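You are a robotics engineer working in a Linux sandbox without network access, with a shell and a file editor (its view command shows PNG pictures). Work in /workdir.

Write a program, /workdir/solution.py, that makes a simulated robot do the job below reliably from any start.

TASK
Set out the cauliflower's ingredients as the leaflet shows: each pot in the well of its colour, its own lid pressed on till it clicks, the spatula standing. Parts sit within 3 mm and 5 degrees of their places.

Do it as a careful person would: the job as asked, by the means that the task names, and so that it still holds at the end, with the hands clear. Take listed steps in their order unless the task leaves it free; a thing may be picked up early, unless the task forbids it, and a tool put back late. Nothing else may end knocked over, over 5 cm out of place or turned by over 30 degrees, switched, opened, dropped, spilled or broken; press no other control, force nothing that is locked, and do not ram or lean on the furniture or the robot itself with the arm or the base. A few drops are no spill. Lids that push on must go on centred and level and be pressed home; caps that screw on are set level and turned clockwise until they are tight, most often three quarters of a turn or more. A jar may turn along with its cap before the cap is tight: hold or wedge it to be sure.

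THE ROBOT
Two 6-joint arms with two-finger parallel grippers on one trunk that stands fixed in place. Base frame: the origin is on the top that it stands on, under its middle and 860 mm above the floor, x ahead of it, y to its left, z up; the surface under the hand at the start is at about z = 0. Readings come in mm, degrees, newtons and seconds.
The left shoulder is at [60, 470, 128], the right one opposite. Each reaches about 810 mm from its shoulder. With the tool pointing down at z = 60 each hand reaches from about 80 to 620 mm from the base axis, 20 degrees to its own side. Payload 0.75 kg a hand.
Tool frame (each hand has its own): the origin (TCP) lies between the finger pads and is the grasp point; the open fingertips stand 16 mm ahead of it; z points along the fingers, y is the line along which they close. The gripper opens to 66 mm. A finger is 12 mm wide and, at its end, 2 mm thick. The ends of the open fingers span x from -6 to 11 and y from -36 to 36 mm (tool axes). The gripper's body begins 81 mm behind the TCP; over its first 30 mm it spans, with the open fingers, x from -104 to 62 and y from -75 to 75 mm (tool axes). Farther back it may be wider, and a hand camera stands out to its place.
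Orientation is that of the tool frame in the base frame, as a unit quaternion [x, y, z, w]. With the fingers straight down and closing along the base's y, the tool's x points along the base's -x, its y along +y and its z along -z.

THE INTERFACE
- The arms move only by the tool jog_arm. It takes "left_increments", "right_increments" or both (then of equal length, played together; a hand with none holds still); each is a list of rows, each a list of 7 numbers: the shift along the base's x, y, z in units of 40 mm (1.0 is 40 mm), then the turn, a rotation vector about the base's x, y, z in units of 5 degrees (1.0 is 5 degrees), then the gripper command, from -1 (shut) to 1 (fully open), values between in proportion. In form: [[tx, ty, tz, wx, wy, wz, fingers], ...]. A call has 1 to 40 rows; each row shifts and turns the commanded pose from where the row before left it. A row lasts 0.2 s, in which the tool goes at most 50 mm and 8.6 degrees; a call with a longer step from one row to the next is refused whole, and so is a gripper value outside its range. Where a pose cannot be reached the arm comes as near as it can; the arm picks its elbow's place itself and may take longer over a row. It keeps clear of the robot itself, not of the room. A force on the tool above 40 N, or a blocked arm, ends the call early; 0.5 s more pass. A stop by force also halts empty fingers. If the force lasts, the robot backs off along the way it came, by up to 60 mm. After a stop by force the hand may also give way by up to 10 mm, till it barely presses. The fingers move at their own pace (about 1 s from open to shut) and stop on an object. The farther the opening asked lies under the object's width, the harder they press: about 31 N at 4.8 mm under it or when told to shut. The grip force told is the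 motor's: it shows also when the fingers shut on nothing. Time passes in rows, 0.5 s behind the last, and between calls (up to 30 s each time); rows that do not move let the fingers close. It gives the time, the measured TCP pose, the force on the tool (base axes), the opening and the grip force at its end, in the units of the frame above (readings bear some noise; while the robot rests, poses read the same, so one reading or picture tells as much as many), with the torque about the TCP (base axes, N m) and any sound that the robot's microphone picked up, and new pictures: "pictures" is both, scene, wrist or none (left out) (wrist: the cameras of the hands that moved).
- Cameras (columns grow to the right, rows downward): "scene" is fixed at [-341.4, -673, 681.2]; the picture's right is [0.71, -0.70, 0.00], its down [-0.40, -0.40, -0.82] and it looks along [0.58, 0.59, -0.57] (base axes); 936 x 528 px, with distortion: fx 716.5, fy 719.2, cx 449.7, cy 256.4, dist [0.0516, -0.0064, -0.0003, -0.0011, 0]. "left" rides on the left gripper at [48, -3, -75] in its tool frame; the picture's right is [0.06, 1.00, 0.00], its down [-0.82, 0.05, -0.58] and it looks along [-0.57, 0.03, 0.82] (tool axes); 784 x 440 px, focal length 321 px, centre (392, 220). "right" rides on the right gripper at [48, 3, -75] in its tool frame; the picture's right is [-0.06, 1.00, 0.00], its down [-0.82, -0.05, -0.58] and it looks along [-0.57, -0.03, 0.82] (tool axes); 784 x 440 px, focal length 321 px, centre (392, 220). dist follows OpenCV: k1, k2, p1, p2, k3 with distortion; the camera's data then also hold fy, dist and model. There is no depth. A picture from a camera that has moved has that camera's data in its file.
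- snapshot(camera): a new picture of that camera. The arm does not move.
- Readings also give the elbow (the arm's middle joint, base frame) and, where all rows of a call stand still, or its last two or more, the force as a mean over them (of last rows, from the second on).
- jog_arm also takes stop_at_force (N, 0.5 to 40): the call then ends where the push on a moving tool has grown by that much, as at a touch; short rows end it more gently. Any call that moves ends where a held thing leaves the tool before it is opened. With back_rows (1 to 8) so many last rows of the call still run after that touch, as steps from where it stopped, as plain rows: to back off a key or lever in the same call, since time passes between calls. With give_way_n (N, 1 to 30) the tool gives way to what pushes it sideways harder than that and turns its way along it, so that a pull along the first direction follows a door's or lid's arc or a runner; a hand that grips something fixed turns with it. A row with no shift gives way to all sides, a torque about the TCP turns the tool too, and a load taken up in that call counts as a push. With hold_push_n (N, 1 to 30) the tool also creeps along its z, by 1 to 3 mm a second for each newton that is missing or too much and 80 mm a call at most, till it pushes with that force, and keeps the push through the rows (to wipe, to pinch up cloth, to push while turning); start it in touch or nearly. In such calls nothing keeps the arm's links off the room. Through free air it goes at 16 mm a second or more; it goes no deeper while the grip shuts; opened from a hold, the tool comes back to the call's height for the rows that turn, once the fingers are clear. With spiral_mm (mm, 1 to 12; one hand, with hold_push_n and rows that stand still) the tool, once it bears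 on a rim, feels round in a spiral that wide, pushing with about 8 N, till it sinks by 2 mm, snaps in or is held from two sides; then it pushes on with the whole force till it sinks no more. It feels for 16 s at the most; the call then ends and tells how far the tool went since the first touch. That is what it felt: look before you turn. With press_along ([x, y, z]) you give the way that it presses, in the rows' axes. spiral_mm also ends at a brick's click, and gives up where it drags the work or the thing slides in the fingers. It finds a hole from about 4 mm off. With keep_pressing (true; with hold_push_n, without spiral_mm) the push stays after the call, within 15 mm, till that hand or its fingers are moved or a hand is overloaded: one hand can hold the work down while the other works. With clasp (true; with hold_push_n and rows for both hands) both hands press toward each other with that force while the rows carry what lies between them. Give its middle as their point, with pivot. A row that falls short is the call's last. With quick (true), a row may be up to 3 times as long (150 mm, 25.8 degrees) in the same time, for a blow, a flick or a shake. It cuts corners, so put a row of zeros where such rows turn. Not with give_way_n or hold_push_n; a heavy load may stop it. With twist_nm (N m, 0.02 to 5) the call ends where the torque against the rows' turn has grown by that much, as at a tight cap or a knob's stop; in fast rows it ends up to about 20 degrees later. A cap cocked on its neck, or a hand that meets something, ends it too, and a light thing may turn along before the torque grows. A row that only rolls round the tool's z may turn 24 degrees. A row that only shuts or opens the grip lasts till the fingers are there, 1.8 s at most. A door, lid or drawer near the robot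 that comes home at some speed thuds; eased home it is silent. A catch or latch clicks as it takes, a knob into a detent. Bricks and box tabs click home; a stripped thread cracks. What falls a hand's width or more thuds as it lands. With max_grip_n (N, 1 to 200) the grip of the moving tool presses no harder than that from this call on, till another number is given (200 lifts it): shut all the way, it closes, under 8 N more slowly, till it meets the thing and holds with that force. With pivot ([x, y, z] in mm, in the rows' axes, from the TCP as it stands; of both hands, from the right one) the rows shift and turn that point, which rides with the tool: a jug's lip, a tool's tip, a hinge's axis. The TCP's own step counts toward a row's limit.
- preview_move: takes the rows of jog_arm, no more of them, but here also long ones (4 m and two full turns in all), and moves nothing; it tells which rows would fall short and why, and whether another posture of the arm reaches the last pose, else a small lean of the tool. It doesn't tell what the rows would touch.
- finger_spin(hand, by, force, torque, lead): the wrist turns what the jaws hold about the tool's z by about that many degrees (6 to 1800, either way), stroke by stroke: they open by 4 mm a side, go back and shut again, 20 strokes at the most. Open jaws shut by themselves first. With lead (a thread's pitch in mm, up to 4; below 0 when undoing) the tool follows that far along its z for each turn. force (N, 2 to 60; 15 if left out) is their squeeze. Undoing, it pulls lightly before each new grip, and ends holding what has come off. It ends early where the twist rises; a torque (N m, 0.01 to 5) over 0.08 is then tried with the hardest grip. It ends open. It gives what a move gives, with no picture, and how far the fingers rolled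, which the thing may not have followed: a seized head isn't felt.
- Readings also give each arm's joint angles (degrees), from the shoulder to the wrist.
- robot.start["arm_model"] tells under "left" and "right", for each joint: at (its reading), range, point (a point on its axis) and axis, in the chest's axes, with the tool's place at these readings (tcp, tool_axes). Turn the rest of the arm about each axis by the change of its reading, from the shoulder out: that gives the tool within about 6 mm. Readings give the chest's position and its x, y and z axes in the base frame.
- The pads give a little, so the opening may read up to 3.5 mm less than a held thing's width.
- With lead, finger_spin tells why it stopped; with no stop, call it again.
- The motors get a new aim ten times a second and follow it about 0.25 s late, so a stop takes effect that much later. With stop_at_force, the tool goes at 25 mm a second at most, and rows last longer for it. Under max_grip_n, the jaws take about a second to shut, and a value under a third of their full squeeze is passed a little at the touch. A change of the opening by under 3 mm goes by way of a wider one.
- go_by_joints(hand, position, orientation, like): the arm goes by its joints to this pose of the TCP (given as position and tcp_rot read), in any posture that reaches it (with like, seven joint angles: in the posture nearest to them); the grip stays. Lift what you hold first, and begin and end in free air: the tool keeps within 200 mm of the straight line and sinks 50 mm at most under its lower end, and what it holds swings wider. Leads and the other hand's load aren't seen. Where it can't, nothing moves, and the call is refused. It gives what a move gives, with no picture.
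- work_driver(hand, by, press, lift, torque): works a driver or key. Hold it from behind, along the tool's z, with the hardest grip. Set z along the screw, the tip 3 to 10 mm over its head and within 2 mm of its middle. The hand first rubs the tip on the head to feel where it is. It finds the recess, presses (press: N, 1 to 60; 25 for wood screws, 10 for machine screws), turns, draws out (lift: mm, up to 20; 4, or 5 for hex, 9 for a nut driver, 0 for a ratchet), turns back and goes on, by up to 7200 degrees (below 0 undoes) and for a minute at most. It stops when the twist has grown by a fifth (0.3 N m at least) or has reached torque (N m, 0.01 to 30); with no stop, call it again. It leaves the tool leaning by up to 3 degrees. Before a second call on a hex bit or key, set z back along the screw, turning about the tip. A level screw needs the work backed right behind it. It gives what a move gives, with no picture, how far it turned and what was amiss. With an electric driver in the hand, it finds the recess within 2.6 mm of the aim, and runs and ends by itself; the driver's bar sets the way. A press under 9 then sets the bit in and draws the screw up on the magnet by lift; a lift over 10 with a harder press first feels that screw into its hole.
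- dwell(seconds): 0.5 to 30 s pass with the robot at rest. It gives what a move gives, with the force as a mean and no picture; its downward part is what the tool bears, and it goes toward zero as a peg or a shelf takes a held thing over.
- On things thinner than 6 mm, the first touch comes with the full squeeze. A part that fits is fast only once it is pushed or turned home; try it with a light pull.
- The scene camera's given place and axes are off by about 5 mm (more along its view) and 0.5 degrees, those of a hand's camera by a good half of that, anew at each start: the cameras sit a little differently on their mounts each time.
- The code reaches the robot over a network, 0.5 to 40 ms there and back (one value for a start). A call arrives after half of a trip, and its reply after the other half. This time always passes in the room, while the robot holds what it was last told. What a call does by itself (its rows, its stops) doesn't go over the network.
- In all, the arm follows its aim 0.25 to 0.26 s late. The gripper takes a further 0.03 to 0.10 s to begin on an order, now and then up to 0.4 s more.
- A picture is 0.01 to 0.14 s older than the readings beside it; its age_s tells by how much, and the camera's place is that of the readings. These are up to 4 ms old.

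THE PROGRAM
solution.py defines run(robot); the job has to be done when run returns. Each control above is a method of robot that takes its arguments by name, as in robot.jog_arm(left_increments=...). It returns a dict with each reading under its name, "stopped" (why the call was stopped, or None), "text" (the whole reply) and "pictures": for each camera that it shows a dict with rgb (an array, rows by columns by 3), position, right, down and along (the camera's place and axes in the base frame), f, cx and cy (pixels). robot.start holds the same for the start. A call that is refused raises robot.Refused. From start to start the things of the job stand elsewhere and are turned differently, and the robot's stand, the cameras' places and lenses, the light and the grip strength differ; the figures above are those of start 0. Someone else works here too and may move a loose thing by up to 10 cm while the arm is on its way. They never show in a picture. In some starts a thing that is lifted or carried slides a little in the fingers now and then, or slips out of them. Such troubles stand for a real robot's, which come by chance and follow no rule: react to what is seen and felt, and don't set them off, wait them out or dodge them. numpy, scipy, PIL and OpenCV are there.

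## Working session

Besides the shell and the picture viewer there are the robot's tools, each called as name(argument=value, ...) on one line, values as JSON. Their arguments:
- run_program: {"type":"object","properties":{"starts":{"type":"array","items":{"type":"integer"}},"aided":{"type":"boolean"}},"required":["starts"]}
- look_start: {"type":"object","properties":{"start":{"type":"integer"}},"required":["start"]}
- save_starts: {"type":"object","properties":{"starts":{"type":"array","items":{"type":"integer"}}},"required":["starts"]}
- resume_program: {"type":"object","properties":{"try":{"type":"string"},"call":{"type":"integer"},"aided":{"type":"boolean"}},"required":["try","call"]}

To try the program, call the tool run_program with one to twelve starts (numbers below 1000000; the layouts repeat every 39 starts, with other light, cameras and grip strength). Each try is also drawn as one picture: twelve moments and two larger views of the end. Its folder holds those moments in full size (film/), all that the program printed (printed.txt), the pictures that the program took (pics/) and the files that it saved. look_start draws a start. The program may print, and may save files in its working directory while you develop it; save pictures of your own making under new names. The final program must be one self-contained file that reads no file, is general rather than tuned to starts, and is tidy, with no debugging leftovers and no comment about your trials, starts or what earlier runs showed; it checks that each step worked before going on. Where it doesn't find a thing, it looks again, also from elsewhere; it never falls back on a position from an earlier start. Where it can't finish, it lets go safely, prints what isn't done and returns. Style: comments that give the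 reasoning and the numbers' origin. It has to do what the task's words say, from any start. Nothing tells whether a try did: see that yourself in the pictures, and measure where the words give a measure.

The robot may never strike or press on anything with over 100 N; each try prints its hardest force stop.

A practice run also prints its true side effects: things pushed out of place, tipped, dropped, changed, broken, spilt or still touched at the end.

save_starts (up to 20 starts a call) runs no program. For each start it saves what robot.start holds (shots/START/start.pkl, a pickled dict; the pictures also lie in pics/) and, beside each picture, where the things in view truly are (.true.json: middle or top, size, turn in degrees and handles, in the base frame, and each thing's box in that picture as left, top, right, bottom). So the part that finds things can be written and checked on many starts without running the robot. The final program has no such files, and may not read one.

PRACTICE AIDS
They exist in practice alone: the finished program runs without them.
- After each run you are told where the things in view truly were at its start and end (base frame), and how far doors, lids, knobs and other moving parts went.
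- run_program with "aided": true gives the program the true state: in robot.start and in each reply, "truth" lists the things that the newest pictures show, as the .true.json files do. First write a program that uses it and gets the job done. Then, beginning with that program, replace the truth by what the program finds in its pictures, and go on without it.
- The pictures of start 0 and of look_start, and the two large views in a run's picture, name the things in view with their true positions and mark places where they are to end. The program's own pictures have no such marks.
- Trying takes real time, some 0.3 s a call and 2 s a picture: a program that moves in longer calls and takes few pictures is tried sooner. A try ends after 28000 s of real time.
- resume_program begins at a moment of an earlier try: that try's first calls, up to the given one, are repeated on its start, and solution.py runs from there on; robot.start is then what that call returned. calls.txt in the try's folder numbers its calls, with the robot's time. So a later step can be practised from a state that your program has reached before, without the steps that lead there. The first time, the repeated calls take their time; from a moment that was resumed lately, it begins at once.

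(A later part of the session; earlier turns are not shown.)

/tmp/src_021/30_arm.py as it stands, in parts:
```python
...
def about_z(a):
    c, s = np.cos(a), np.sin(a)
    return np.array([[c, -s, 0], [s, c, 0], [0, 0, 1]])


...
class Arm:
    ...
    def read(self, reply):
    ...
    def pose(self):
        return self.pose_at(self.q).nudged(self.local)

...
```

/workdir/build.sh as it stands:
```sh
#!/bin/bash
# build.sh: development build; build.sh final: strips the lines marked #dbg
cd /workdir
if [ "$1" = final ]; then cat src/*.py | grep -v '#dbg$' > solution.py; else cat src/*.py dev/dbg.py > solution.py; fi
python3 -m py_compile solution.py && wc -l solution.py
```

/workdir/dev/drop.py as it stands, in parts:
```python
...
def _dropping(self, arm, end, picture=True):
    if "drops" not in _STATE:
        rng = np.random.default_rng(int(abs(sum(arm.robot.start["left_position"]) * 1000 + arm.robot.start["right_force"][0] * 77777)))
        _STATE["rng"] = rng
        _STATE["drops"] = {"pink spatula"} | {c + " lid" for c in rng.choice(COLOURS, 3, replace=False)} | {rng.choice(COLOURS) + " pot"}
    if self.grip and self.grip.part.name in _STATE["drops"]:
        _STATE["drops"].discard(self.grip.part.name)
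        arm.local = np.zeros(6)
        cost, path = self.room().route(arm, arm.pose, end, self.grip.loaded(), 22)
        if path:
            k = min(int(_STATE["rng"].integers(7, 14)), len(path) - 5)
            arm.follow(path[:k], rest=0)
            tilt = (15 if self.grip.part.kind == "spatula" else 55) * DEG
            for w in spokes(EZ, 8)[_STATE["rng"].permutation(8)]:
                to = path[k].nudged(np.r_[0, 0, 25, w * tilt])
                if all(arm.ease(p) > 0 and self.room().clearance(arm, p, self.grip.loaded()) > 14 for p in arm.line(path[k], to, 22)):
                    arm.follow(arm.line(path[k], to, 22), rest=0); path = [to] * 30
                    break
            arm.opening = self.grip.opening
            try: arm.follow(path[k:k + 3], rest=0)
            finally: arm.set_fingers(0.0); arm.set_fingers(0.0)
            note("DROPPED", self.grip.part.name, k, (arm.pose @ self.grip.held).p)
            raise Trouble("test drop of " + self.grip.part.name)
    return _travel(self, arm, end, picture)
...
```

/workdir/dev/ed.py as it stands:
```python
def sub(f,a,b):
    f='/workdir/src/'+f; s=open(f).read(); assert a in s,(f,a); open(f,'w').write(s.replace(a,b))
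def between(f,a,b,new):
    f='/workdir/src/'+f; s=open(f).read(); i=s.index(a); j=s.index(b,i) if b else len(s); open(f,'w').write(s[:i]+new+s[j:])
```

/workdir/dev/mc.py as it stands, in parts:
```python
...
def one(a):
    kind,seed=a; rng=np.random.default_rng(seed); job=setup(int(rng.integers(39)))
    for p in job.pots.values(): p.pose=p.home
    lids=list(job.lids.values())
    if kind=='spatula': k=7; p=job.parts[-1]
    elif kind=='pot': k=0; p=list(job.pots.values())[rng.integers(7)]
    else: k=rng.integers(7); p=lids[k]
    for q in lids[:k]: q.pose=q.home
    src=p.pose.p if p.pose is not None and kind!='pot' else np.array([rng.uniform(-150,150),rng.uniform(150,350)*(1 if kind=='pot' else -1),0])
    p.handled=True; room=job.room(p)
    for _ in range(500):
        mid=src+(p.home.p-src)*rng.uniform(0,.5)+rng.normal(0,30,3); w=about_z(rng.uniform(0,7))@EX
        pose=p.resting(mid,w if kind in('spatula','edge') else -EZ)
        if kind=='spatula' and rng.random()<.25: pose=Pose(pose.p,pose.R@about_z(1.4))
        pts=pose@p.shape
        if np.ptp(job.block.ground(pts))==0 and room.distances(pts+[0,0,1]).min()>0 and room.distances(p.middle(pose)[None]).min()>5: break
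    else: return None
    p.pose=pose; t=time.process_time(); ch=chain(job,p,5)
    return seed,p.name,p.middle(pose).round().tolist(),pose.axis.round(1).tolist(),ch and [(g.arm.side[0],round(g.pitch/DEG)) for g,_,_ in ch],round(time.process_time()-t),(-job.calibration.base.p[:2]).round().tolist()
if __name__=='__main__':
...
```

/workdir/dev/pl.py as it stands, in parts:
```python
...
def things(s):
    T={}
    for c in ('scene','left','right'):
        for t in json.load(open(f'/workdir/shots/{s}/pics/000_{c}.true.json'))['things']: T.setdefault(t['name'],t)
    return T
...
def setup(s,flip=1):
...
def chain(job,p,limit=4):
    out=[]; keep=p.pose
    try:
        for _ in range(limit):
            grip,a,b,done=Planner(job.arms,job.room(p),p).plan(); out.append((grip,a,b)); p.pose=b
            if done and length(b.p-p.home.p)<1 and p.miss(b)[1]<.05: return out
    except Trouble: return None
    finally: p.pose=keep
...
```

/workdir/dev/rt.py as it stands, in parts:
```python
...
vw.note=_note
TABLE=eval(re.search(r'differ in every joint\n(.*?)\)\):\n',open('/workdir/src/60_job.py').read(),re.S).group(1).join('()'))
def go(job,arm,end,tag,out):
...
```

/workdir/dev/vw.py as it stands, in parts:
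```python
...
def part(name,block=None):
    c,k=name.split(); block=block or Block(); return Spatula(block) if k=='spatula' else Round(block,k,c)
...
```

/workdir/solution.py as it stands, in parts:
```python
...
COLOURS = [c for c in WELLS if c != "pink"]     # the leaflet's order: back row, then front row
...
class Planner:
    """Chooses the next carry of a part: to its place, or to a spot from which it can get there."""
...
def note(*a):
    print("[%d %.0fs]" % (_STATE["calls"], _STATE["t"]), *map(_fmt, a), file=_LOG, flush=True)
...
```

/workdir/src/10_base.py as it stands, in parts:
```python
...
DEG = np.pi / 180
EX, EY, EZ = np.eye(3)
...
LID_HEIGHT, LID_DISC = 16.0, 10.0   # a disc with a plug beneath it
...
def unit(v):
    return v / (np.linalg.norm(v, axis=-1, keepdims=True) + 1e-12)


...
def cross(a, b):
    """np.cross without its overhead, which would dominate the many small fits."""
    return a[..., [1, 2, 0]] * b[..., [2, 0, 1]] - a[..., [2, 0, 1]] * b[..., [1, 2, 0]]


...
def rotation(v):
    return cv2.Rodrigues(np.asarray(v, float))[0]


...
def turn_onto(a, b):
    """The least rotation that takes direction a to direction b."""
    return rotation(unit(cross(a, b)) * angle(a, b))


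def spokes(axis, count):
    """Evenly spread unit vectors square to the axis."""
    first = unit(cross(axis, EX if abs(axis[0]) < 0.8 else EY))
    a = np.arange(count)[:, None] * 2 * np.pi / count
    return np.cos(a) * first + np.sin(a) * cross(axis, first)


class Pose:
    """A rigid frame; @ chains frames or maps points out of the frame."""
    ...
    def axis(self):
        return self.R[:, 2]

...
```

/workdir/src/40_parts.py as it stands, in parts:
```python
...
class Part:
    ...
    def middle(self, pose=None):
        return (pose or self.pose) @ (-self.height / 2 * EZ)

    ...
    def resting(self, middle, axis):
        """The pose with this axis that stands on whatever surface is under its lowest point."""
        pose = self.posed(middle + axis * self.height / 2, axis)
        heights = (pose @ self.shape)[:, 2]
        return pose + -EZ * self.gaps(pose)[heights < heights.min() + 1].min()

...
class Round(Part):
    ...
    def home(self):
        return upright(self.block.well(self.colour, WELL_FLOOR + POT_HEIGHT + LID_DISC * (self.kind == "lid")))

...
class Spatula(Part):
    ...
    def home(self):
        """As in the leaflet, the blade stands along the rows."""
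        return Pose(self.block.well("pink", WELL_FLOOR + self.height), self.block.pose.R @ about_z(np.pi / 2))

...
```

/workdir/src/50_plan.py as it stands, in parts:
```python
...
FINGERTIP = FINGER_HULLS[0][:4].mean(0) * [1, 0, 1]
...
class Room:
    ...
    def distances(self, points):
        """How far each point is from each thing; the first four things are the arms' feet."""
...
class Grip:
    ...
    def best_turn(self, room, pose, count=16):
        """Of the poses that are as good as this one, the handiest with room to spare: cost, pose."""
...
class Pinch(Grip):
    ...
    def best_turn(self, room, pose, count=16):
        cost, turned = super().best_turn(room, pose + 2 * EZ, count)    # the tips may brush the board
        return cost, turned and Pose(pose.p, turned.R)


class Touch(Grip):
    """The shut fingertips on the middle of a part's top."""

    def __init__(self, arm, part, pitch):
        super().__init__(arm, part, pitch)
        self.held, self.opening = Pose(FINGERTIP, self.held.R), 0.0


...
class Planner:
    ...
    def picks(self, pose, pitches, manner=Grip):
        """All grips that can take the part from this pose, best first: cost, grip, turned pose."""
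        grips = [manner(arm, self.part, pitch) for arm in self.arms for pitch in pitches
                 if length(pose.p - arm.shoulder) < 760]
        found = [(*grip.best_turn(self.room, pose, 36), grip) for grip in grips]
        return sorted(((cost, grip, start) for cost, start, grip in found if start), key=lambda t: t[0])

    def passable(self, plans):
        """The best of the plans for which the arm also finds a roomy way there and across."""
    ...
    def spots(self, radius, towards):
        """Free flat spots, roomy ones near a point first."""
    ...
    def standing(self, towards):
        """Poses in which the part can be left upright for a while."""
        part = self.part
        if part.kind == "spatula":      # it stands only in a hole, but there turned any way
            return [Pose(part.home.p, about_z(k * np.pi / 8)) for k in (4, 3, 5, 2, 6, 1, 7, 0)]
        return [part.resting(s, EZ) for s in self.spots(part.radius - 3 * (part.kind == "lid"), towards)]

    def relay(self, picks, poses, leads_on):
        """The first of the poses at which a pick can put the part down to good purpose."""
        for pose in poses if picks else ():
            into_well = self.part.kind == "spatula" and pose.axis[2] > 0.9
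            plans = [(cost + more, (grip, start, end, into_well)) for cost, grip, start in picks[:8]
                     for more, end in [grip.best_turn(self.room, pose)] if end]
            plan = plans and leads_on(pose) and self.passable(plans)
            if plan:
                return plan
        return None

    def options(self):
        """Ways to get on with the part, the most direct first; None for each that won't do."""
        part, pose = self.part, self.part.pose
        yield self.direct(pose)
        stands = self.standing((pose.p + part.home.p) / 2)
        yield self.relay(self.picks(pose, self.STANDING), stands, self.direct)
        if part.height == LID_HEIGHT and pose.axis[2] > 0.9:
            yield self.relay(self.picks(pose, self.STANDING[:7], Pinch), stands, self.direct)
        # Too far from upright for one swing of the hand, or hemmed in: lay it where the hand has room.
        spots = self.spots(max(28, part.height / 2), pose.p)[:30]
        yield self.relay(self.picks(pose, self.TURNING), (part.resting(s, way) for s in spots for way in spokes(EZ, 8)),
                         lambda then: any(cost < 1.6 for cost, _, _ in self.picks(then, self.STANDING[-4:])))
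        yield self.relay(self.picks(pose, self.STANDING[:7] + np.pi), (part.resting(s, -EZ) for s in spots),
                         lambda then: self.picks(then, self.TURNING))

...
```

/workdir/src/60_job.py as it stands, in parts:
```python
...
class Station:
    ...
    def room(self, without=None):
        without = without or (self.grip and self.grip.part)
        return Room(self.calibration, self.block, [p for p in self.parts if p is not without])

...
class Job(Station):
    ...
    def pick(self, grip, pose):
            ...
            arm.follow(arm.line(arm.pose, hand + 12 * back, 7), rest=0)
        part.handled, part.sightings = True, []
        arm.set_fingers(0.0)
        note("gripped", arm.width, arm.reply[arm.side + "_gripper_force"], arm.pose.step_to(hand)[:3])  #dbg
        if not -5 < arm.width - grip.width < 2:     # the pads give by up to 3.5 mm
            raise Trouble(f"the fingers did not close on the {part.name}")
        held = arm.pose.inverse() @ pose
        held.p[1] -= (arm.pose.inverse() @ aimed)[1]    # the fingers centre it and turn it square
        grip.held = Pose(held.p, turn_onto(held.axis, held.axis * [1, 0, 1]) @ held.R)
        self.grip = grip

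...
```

View /workdir/pics/a.png

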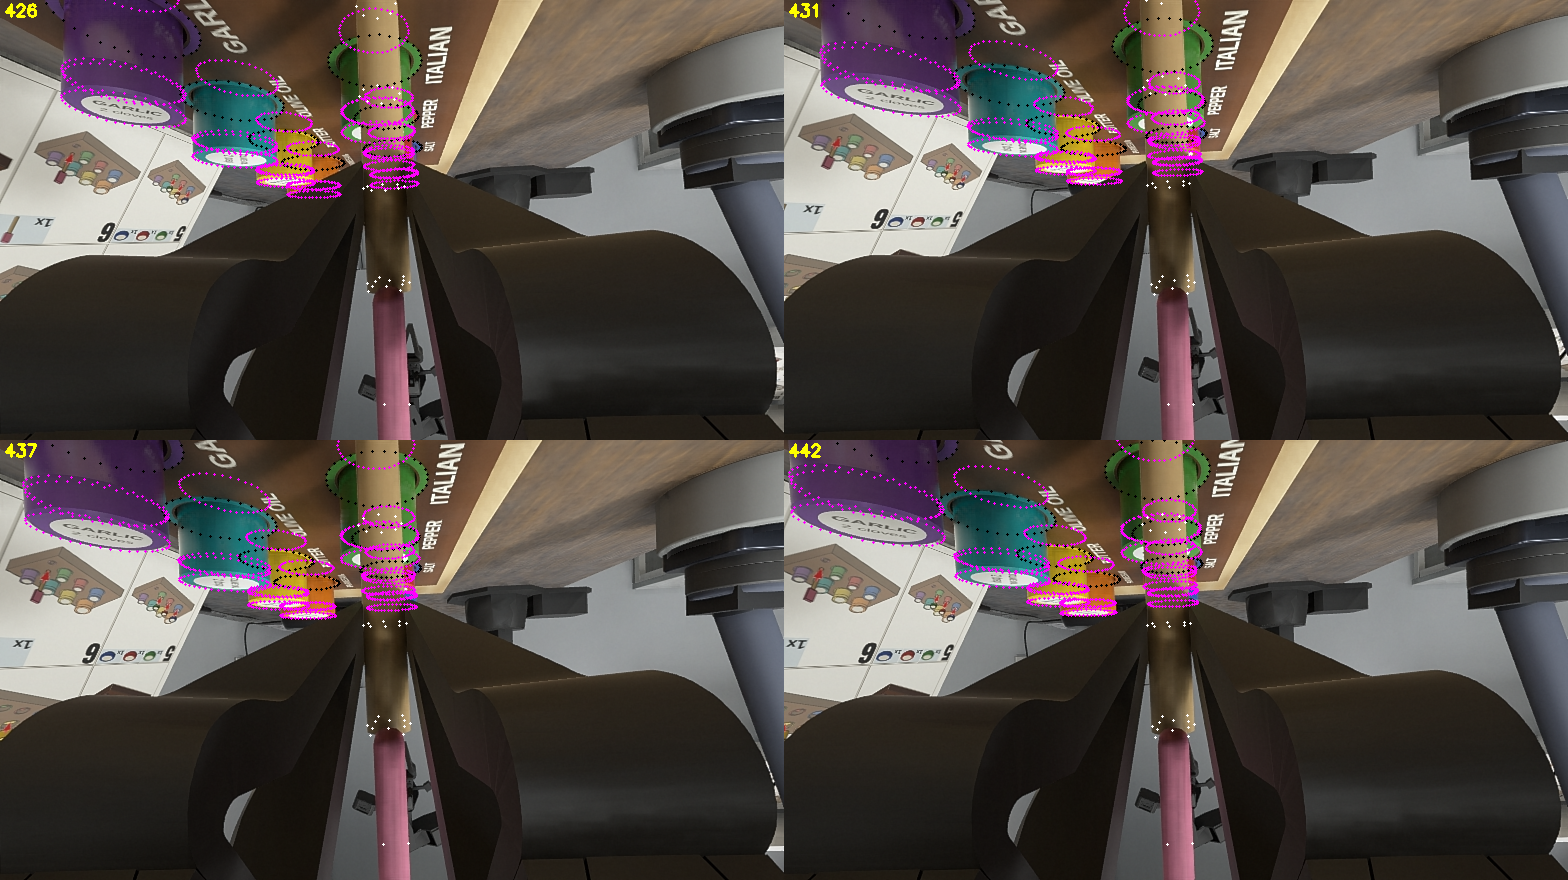

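```bash
cd /workdir && cat dev/ed.py && python3 - <<'E'
import sys; sys.path.insert(0,'dev')
from ed import *
f='src/50_plan.py'
sub(f,'''        if part.kind == "spatula":      # it stands only in a hole, but there turned any way
            return [Pose(part.home.p, about_z(k * np.pi / 8)) for k in (4, 3, 5, 2, 6, 1, 7, 0)]
        return [part.resting(s, EZ) for s in self.spots(part.radius - 3 * (part.kind == "lid"), towards)]
''','''        poses = [part.resting(s, EZ) for s in self.spots(part.radius - 3 * (part.kind == "lid"), towards)]
        if part.kind == "spatula":      # its blade may face any way meanwhile
            return [Pose(pose.p, about_z(k * np.pi / 8)) for pose in poses[:30] for k in range(8)]
        return poses
''')
sub(f,'''            into_well = self.part.kind == "spatula" and pose.axis[2] > 0.9
            plans = [(cost + more, (grip, start, end, into_well)) for cost, grip, start in picks[:8]''','''            plans = [(cost + more, (grip, start, end, False)) for cost, grip, start in picks[:8]''')
sub(f,'''class Touch(Grip):''','''class FootGrip(Grip):
    """A hold near the foot of a lying part whose usual place for the fingers is blocked."""

    def __init__(self, arm, part, pitch):
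        super().__init__(arm, part, pitch)
        depth = (self.held.p - FINGERTIP) @ self.held.axis
        self.held = self.held + (part.height - 10 - depth) * self.held.axis


class Touch(Grip):''')
sub(f,'''        yield self.relay(self.picks(pose, self.TURNING), (part.resting(s, way) for s in spots for way in spokes(EZ, 8)),
                         lambda then: any(cost < 1.6 for cost, _, _ in self.picks(then, self.STANDING[-4:])))
''','''        for manner in (Grip,) if part.height == LID_HEIGHT else (Grip, FootGrip):
            yield self.relay(
                self.picks(pose, self.TURNING, manner),
                (part.resting(s, way) for s in spots for way in spokes(EZ, 8)),
                lambda then: any(cost < 1.6 for cost, _, _ in self.picks(then, self.STANDING[-4:])))
''')
E
time python3 dev/mc.py spatula 80 | cut -c1-150; time python3 dev/mc.py edge 40 | tail -8 | cut -c1-150
```

```text
def sub(f,a,b):
    f='/workdir/src/'+f; s=open(f).read(); assert a in s,(f,a); open(f,'w').write(s.replace(a,b))
def between(f,a,b,new):
    f='/workdir/src/'+f; s=open(f).read(); i=s.index(a); j=s.index(b,i) if b else len(s); open(f,'w').write(s[:i]+new+s[j:])
spatula ok 80 of 80 max cpu 0 carries [ 0 54 26]
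4 blue lid [-17.0, -182.0, 34.0] [1.0, 0.0, 0.0] None 1 [320.0, 50.0]
21 red lid [10.0, -87.0, 65.0] [0.8, 0.6, 0.0] None 1 [270.0, 0.0]
edge ok 38 of 40 max cpu 3 carries [ 2  0 26 12]Traceback (most recent call last):
  File "<stdin>", line 4, in <module>
  File "/workdir/dev/ed.py", line 2, in sub
    f='/workdir/src/'+f; s=open(f).read(); assert a in s,(f,a); open(f,'w').write(s.replace(a,b))
                           ~~~~^^^
FileNotFoundError: [Errno 2] No such file or directory: '/workdir/src/src/50_plan.py'

real	0m8.185s
user	0m15.424s
sys	0m0.265s

real	0m19.508s
user	0m37.117s
sys	0m0.137s
```

```bash
cd /workdir && python3 - <<'E'
import sys; sys.path.insert(0,'dev')
from ed import *
f='50_plan.py'
sub(f,'''        if part.kind == "spatula":      # it stands only in a hole, but there turned any way
            return [Pose(part.home.p, about_z(k * np.pi / 8)) for k in (4, 3, 5, 2, 6, 1, 7, 0)]
        return [part.resting(s, EZ) for s in self.spots(part.radius - 3 * (part.kind == "lid"), towards)]
''','''        poses = [part.resting(s, EZ) for s in self.spots(part.radius - 3 * (part.kind == "lid"), towards)]
        if part.kind == "spatula":      # its blade may face any way meanwhile
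            return [Pose(pose.p, about_z(k * np.pi / 8)) for pose in poses[:30] for k in range(8)]
        return poses
''')
sub(f,'''            into_well = self.part.kind == "spatula" and pose.axis[2] > 0.9
            plans = [(cost + more, (grip, start, end, into_well)) for cost, grip, start in picks[:8]''','''            plans = [(cost + more, (grip, start, end, False)) for cost, grip, start in picks[:8]''')
sub(f,'''class Touch(Grip):''','''class FootGrip(Grip):
    """A hold near the foot of a lying part whose usual place for the fingers is blocked."""

    def __init__(self, arm, part, pitch):
        super().__init__(arm, part, pitch)
        depth = (self.held.p - FINGERTIP) @ self.held.axis
        self.held = self.held + (part.height - 10 - depth) * self.held.axis


class Touch(Grip):''')
sub(f,'''        yield self.relay(self.picks(pose, self.TURNING), (part.resting(s, way) for s in spots for way in spokes(EZ, 8)),
                         lambda then: any(cost < 1.6 for cost, _, _ in self.picks(then, self.STANDING[-4:])))
''','''        for manner in (Grip,) if part.height == LID_HEIGHT else (Grip, FootGrip):
            yield self.relay(
                self.picks(pose, self.TURNING, manner),
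                (part.resting(s, way) for s in spots for way in spokes(EZ, 8)),
                lambda then: any(cost < 1.6 for cost, _, _ in self.picks(then, self.STANDING[-4:])))
''')
s=open('dev/mc.py').read()
s=s.replace("room.distances(p.middle(pose)[None]).min()>5: break","(kind!='spatula' or room.distances(np.linspace(pose.p,pose@(-125*EZ),30)+[0,0,3]).min()>6.5) and room.distances(p.middle(pose)[None]).min()>5: break")
s=s.replace("mid=src+(p.home.p-src)*rng.uniform(0,.5)+rng.normal(0,30,3)","mid=src+(p.home.p-src)*rng.uniform(0,.5)**(2 if kind=='spatula' else 1)+rng.normal(0,30,3)")
s=s.replace("if kind=='spatula' and rng","if kind=='pot': pose=p.resting(mid,w)\n        if kind=='spatula' and rng")
open('dev/mc.py','w').write(s)
E
time python3 dev/mc.py spatula 160 | cut -c1-150; time python3 dev/mc.py pot 80 | tail -8 | cut -c1-150
cat > /tmp/t.py <<'E'
import sys; sys.path.insert(0,'/workdir/dev')
from pl import *
for s,mid,ax in ((0,[56.4,-382.8,18],[-.13,-.99,0]),(3,[53,-366.8,18],[.19,-.98,0]),(21,[4.7,-109.4,54],[.1,1,0]),(5,[-18.7,-91.8,54],[.5,.87,0])):
    job=setup(s)
    for p in job.parts[:-1]: p.pose=p.home
    p=job.parts[-1]; p.handled=True; p.pose=p.resting(np.array(mid,float),unit(np.array(ax)))
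    ch=chain(job,p,5); print(s,ch and [(type(g).__name__,g.arm.side[0],round(g.pitch/DEG),p.middle(b).round().tolist()) for g,a,b in ch])
E
python3 /tmp/t.py
```

```text
121 pink spatula [151.0, -372.0, 6.0] [-0.0, -1.0, 0.0] None 0 [320.0, -50.0]
spatula ok 159 of 160 max cpu 1 carries [  1   0 101  58]
8 yellow pot [183.0, 227.0, 22.0] [0.3, 1.0, 0.0] None 1 [320.0, 50.0]
9 blue pot [-20.0, 181.0, 34.0] [1.0, 0.1, 0.0] None 1 [320.0, -50.0]
23 green pot [6.0, 112.0, 65.0] [0.1, -1.0, 0.0] None 1 [320.0, 50.0]
44 purple pot [11.0, 80.0, 65.0] [-0.7, 0.7, 0.0] None 1 [270.0, 0.0]
46 blue pot [-89.0, 181.0, 34.0] [0.9, 0.4, 0.0] None 1 [320.0, -50.0]
pot ok 75 of 80 max cpu 2 carries [ 5  0 59 16]
0 [('FootGrip', 'r', -90, [5.0, -330.0, 18.0]), ('Grip', 'r', 52, [-25.0, -210.0, 74.0]), ('Grip', 'r', 0, [-45.0, -132.0, 94.0])]
3 [('Grip', 'r', -120, [5.0, -330.0, 18.0]), ('Grip', 'r', 52, [5.0, -225.0, 74.0]), ('Grip', 'r', 0, [-45.0, -132.0, 94.0])]
21 [('FootGrip', 'r', 90, [5.0, -255.0, 18.0]), ('Grip', 'r', 52, [5.0, -210.0, 74.0]), ('Grip', 'r', 0, [-45.0, -132.0, 94.0])]
5 None
real	0m27.899s
user	0m54.628s
sys	0m0.274s

real	0m33.703s
user	1m5.677s
sys	0m0.237s
```

```bash
cd /workdir && for d in runs/01[3-9]_* runs/02[01]_*; do n=$(grep -n "TROUBLE" $d/notes.txt | grep -i "leav\|left the\|slip\|fell short\|slid" | head -3 | cut -c1-140); [ -n "$n" ] && { echo "== $d"; echo "$n"; }; done | head -70
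```

```text
== runs/013_start13
37:[48 136s] TROUBLE the left arm was stopped: stopped in row 11 (left hand): the held thing left the tool; the commanded pose is now the me
176:[201 495s] TROUBLE the right arm was stopped: stopped in row 6 (right hand): the held thing left the tool; the commanded pose is now the
== runs/017_start16
37:[49 151s] TROUBLE the left arm fell short: out of reach
46:[60 181s] TROUBLE the left arm fell short: stopped in row 11 (left hand): the held thing left the tool; the commanded pose is now the mea
== runs/017_start27
130:[152 404s] TROUBLE the left arm fell short: stopped in row 8 (left hand): the held thing left the tool; the commanded pose is now the me
== runs/017_start34
162:[186 488s] TROUBLE the right arm fell short: stopped in row 14 (right hand): the held thing left the tool; the commanded pose is now the
== runs/017_start4
68:[81 208s] TROUBLE the left arm fell short: stopped in row 17 (left hand): the held thing left the tool; the commanded pose is now the mea
92:[108 266s] TROUBLE the left arm fell short: stopped in row 8 (left hand): the held thing left the tool; the commanded pose is now the mea
== runs/017_start8
95:[115 306s] TROUBLE the left arm fell short: stopped in row 13 (left hand): the held thing left the tool; the commanded pose is now the me
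== runs/019_start24
94:[106 258s] TROUBLE the left arm fell short: stopped in row 10 (left hand): the held thing left the tool; the commanded pose is now the me
134:[153 364s] TROUBLE the left arm fell short: stopped in row 8 (left hand): the held thing left the tool; the commanded pose is now the me
== runs/019_start25
263:[302 624s] TROUBLE the right arm fell short: stopped in row 3 (right hand): the force on the tool passed its limit at 44 N (the readings
294:[338 663s] TROUBLE the right arm fell short: stopped in row 1 (right hand): the force on the tool passed its limit at 40 N (the readings
== runs/019_start34
284:[314 629s] TROUBLE the right arm fell short: stopped in row 3 (right hand): the force on the tool passed its limit at 41 N (the readings
313:[346 660s] TROUBLE the right arm fell short: stopped in row 3 (right hand): the force on the tool passed its limit at 46 N (the readings
== runs/020_start25
62:[47 145s] TROUBLE the right arm fell short: stopped in row 9 (right hand): the held thing left the tool; the commanded pose is now the me
== runs/020_start32
200:[163 367s] TROUBLE the left arm fell short: stopped in row 12 (left hand): the held thing left the tool; the commanded pose is now the m
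== runs/020_start34
98:[77 238s] TROUBLE the left arm fell short: stopped in row 8 (left hand): the held thing left the tool; the commanded pose is now the meas
== runs/021_start20
350:[289 695s] TROUBLE the right arm fell short: stopped in row 17 (right hand): the held thing left the tool; the commanded pose is now the
== runs/021_start45
225:[181 456s] TROUBLE the right arm fell short: stopped in row 13 (right hand): the held thing left the tool; the commanded pose is now thegrep: runs/014_start2/notes.txt: No such file or directory
grep: runs/015_start2/notes.txt: No such file or directory
grep: runs/018_start15/notes.txt: No such file or directory
```

```bash
cd /workdir && for d in runs/01[3-9]_* runs/02[01]_*; do [ -f $d/notes.txt ] && awk -v d=$d '/\] plan /{p=$4" "$5} /held thing left/ && /TROUBLE/{f=1; printf "%s %s: ", d, p} f&&/\] locate /{l=$0} f&&/\] plan /{sub(/.*locate /,"",l); print substr(l,1,75); f=0}' $d/notes.txt; done; ls -d runs/01[3-9]_* runs/02[01]_* | wc -l
```

```text
runs/013_start13 teal pot: teal pot 0.73 2 [-178.54 192.9 20.02] [-0. -0. 1.]
runs/013_start13 yellow lid: yellow lid 0.76 2 [48.29 31.89 74.16] [0. 0. 1.]
runs/017_start16 teal pot: teal pot 0.62 3 [-149.3 382.76 23.12] [ 1. -0. -0.] 0.94
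runs/017_start27 blue pot: blue pot 0.79 2 [-109.47 258.8 31.6 ] [0. 0. 1.] 0.35
runs/017_start34 teal lid: teal pot 0.56 2 [ 47.01 -45.06 52.98] [0.01 0.05 1. ] 0.46
runs/017_start4 orange pot: orange pot 0.75 3 [145.91 262.49 25.54] [0.35 0. 0.94] 0.62
runs/017_start4 green pot: green pot 0.71 3 [-199.7 167.41 16.86] [-1. 0.06 -0. ] 0.84
runs/017_start8 green pot: green pot 0.73 3 [-190.72 309.1 17.26] [ 0.98 0.21 -0. ] 0.92
runs/019_start24 red pot: red pot 0.71 2 [150.49 229.81 17.44] [-0.13 -0.99 -0. ] 0.67
runs/019_start24 blue pot: blue pot 0.72 2 [-59.18 199.09 32.19] [-0. 0. 1.] 0.35
runs/020_start25 purple pot: purple pot 0.81 2 [ -1.48 115.83 68.07] [ 0. -0. 1.] 0.57
runs/020_start32 red pot: red pot 0.75 2 [174.75 218.08 19.43] [0. 0. 1.] 0.52
runs/020_start34 teal pot: teal pot 0.65 2 [ 70.72 257.96 31.26] [ 0. -0. 1.] 0.31
runs/021_start20 red lid: red lid 0.88 3 [-140.64 -305.01 13.24] [-0.62 -0.01 0.78] 0.56
runs/021_start45 teal lid: teal lid 0.84 2 [ 152.84 -409.42 7.69] [-0. 0. 1.] 0.49
58
```

```bash
cd /workdir && python3 - <<'E'
import sys; sys.path.insert(0,'dev')
from ed import *
f='50_plan.py'
sub(f,'''class Touch(Grip):''','''class EndGrip(Grip):
    """A hold on both ends of a pot or lid that has rolled up against something."""

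    def __init__(self, arm, part, pitch):
        super().__init__(arm, part, pitch)
        R = rotation(np.sign(pitch) * np.pi / 2 * EX)
        # The fingertips reach 11 mm past its edge, which is beyond a pot's chamfer and a lid's rim.
        self.held = Pose(FINGERTIP + (part.radius - 11) * EZ + part.height / 2 * R[:, 2], R)
        self.width, self.opening = part.height, part.height + 14


class Touch(Grip):''')
between(f,'''        for manner in (Grip,) if part.height''','''        yield self.relay(self.picks(pose, self.STANDING[:7] + np.pi)''','''        for manner, pitches, suits in ((Grip, self.TURNING, True),
                                       (FootGrip, self.TURNING, part.height > LID_HEIGHT),
                                       (EndGrip, self.TURNING[:2], part.kind != "spatula")):
            yield suits and self.relay(
                self.picks(pose, pitches, manner),
                (part.resting(s, way) for s in spots for way in spokes(EZ, 8)),
                lambda then: any(cost < 1.6 for cost, _, _ in self.picks(then, self.STANDING[-4:])))
''')
sub('60_job.py','''        grip.held = Pose(held.p, turn_onto(held.axis, held.axis * [1, 0, 1]) @ held.R)
''','''        square = held.axis * ([0, 1, 0] if isinstance(grip, EndGrip) else [1, 0, 1])
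        grip.held = Pose(held.p, turn_onto(held.axis, square) @ held.R)
''')
s=open('dev/mc.py').read()
s=s.replace("for p in job.pots.values(): p.pose=p.home\n","for p in job.pots.values(): p.pose=p.home\n")
s=s.replace("elif kind=='pot': k=0; p=list(job.pots.values())[rng.integers(7)]","elif kind=='pot':\n        k=0; j=rng.integers(7); p=list(job.pots.values())[j]\n        for q in list(job.pots.values())[j+1:]: q.pose=None")
s=s.replace("if kind=='pot': pose=p.resting(mid,w)\n","""if kind=='pot':
            pose=p.resting(mid,w)
            for _ in range(int(rng.integers(0,200))):   # rolls until it meets something
                nxt=pose+cross(EZ,w)
                if room.distances(nxt@p.shape+[0,0,1]).min()<0.3: break
                pose=nxt
""")
s=s.replace("[(g.arm.side[0],round(g.pitch/DEG))","[(type(g).__name__,g.arm.side[0],round(g.pitch/DEG))")
open('dev/mc.py','w').write(s)
E
time python3 dev/mc.py pot 120 -v > /tmp/o; grep -c EndGrip /tmp/o; grep -c FootGrip /tmp/o; grep "None\|ok" /tmp/o | cut -c1-150;  python3 dev/mc.py edge 40 | tail -3
```

```text
9
0
pot ok 120 of 120 max cpu 282 carries [ 0  0 88 30  2]
edge ok 40 of 40 max cpu 3 carries [ 0  0 26 14]
real	4m50.276s
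user	7m37.177s
sys	0m0.227s
```

```bash
cd /workdir && awk '{print $(NF-2), $0}' /tmp/o | sort -n -r | head -6 | cut -c1-220; grep -n "EndGrip\|FootGrip" src/*.py
```

```text
282 13 blue pot [124.0, 460.0, 34.0] [1.0, 0.0, 0.0] [('EndGrip', 'l', -90), ('Grip', 'l', -90), ('Grip', 'l', -34), ('Grip', 'l', 0)] 282 [270.0, 0.0]
88 pot ok 120 of 120 max cpu 282 carries [ 0  0 88 30  2]
48 91 teal pot [89.0, 370.0, 34.0] [1.0, 0.2, 0.0] [('Grip', 'l', 90), ('Grip', 'l', 52), ('Grip', 'l', 0)] 48 [320.0, 50.0]
28 28 red pot [99.0, 384.0, 29.0] [0.9, 0.4, 0.0] [('Grip', 'l', -120), ('Grip', 'l', -90), ('Grip', 'l', -34), ('Grip', 'l', 8)] 28 [320.0, -50.0]
3 43 green pot [-208.0, 72.0, 17.0] [-0.3, 1.0, 0.0] [('Grip', 'r', 75), ('Grip', 'r', -34), ('Grip', 'r', 0)] 3 [320.0, -50.0]
2 93 blue pot [19.0, 179.0, 34.0] [-1.0, 0.1, 0.0] [('EndGrip', 'l', 90), ('Grip', 'l', -34), ('Grip', 'l', 0)] 2 [220.0, 0.0]
src/50_plan.py:200:class FootGrip(Grip):
src/50_plan.py:209:class EndGrip(Grip):
src/50_plan.py:323:                                       (FootGrip, self.TURNING, part.height > LID_HEIGHT),
src/50_plan.py:324:                                       (EndGrip, self.TURNING[:2], part.kind != "spatula")):
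src/60_job.py:343:        square = held.axis * ([0, 1, 0] if isinstance(grip, EndGrip) else [1, 0, 1])
```

```bash
cd /workdir && python3 - <<'E'
import sys; sys.path.insert(0,'dev')
from ed import *
f='50_plan.py'
between(f,'''        for pose in poses if picks else ():''','''    def options(self):''','''        refusals = 0
        for pose in poses if picks else ():
            plans = [(cost + more, (grip, start, end, False)) for cost, grip, start in picks[:8]
                     for more, end in [grip.best_turn(self.room, pose)] if end]
            if plans and leads_on(pose):
                plan, refusals = self.passable(plans), refusals + 1
                if plan or refusals > 12:   # by then it is the way out that is blocked
                    return plan
        return None

''')
E
time python3 dev/mc.py pot 120 -v > /tmp/o; grep -c EndGrip /tmp/o;  grep "None\|ok" /tmp/o | cut -c1-150; cat dev/rt.py | tail -22
```

```text
9
pot ok 120 of 120 max cpu 36 carries [ 0  0 88 30  2]
            for n in range(5 if p.pose is not None else 0):
                p.attempts+=1
                try:
                    arm,hand=job.viewpoint(p.pose@(-p.patch[1]*EZ),0); arm.opening=66; go(job,arm,hand,p.name+' view',out)
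                    grip,a,b,done=Planner(job.arms,job.room(p),p).plan()
                except Trouble as e: out.append('FAIL %s %s flip %d %s'%(p.name,(p.middle()+job.origin).round().tolist(),flip,e)); break
                arm=grip.arm; h=grip.hand(a); arm.opening=grip.opening
                if type(grip) is Pinch: out.append(p.name+' pinch')
                go(job,arm,h+35*retreat(h),p.name+' hover',out); put(arm,h); job.grip=grip
                go(job,arm,grip.hand(b+(p.entry*done+16)*EZ),p.name+' carry',out); job.grip=None; p.pose=b
                put(arm,grip.hand(b)+32*retreat(grip.hand(b)))
                if done and length(b.p-p.home.p)<1 and p.miss(b)[1]<.05: break
            if n>0 and abs(keep[job.parts.index(p)].axis[2])>.3: out.append('%s x%d'%(p.name,n+1))
            p.pose=p.home
        for p in job.parts[7:]:
            for sw in (0,70*DEG,-70*DEG):
                arm,hand=job.viewpoint(p.home@(-p.patch[1]*EZ),sw,215); arm.opening=66; go(job,arm,hand,p.name+' verify',out)
    return s,out,time.process_time()-t
if __name__=='__main__':
    from multiprocessing import Pool
    with Pool(2) as pool:
        for s,r,t in pool.imap(one,[int(a) for a in sys.argv[1:]] or range(39)): print(s,'%.0fs'%t,'; '.join(r),flush=True)
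real	1m33.600s
user	3m3.700s
sys	0m0.420s
```

```bash
cd /workdir && cat > /tmp/t.py <<'E'
import sys; sys.path.insert(0,'/workdir/dev')
from pl import *
print([(s,[n.split()[0] for n,t in things(s).items() if t.get('tilt',0)>60 and n.endswith('pot')]) for s in range(39) if any(t.get('tilt',0)>60 and n.endswith('pot') for n,t in things(s).items())])
E
python3 /tmp/t.py
python3 - <<'E'
s=open('/workdir/dev/drop.py').read()
s=s.replace('''{"pink spatula"} | {c + " lid" for c in rng.choice(COLOURS, 3, replace=False)} | {rng.choice(COLOURS) + " pot"}''','''{"pink spatula"}''')
s+='''
_options = Planner.options
def _forced(self):
    part, pose = self.part, self.part.pose
    if part.kind == "pot" and abs(pose.axis[2]) < 0.2 and not _STATE.get("forced"):
        _STATE["forced"] = True
        spots = self.spots(28, pose.p)[:30]
        note("FORCED END GRIP")
        yield self.relay(self.picks(pose, self.TURNING[:2], EndGrip), (part.resting(s, way) for s in spots for way in spokes(EZ, 8)),
                lambda then: any(cost < 1.6 for cost, _, _ in self.picks(then, self.STANDING[-4:])))
    yield from _options(self)
Planner.options = _forced
'''
open('/workdir/dev/drop2.py','w').write(s)
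E
./build.sh && cat dev/drop2.py >> solution.py && python3 -m py_compile solution.py
```

```text
[(0, ['green']), (1, ['yellow', 'green']), (3, ['red']), (4, ['green']), (7, ['green']), (8, ['green']), (11, ['purple']), (14, ['red']), (15, ['purple']), (16, ['green']), (19, ['green']), (21, ['green']), (23, ['purple']), (27, ['purple']), (28, ['red']), (34, ['purple'])]
2230 solution.py
```

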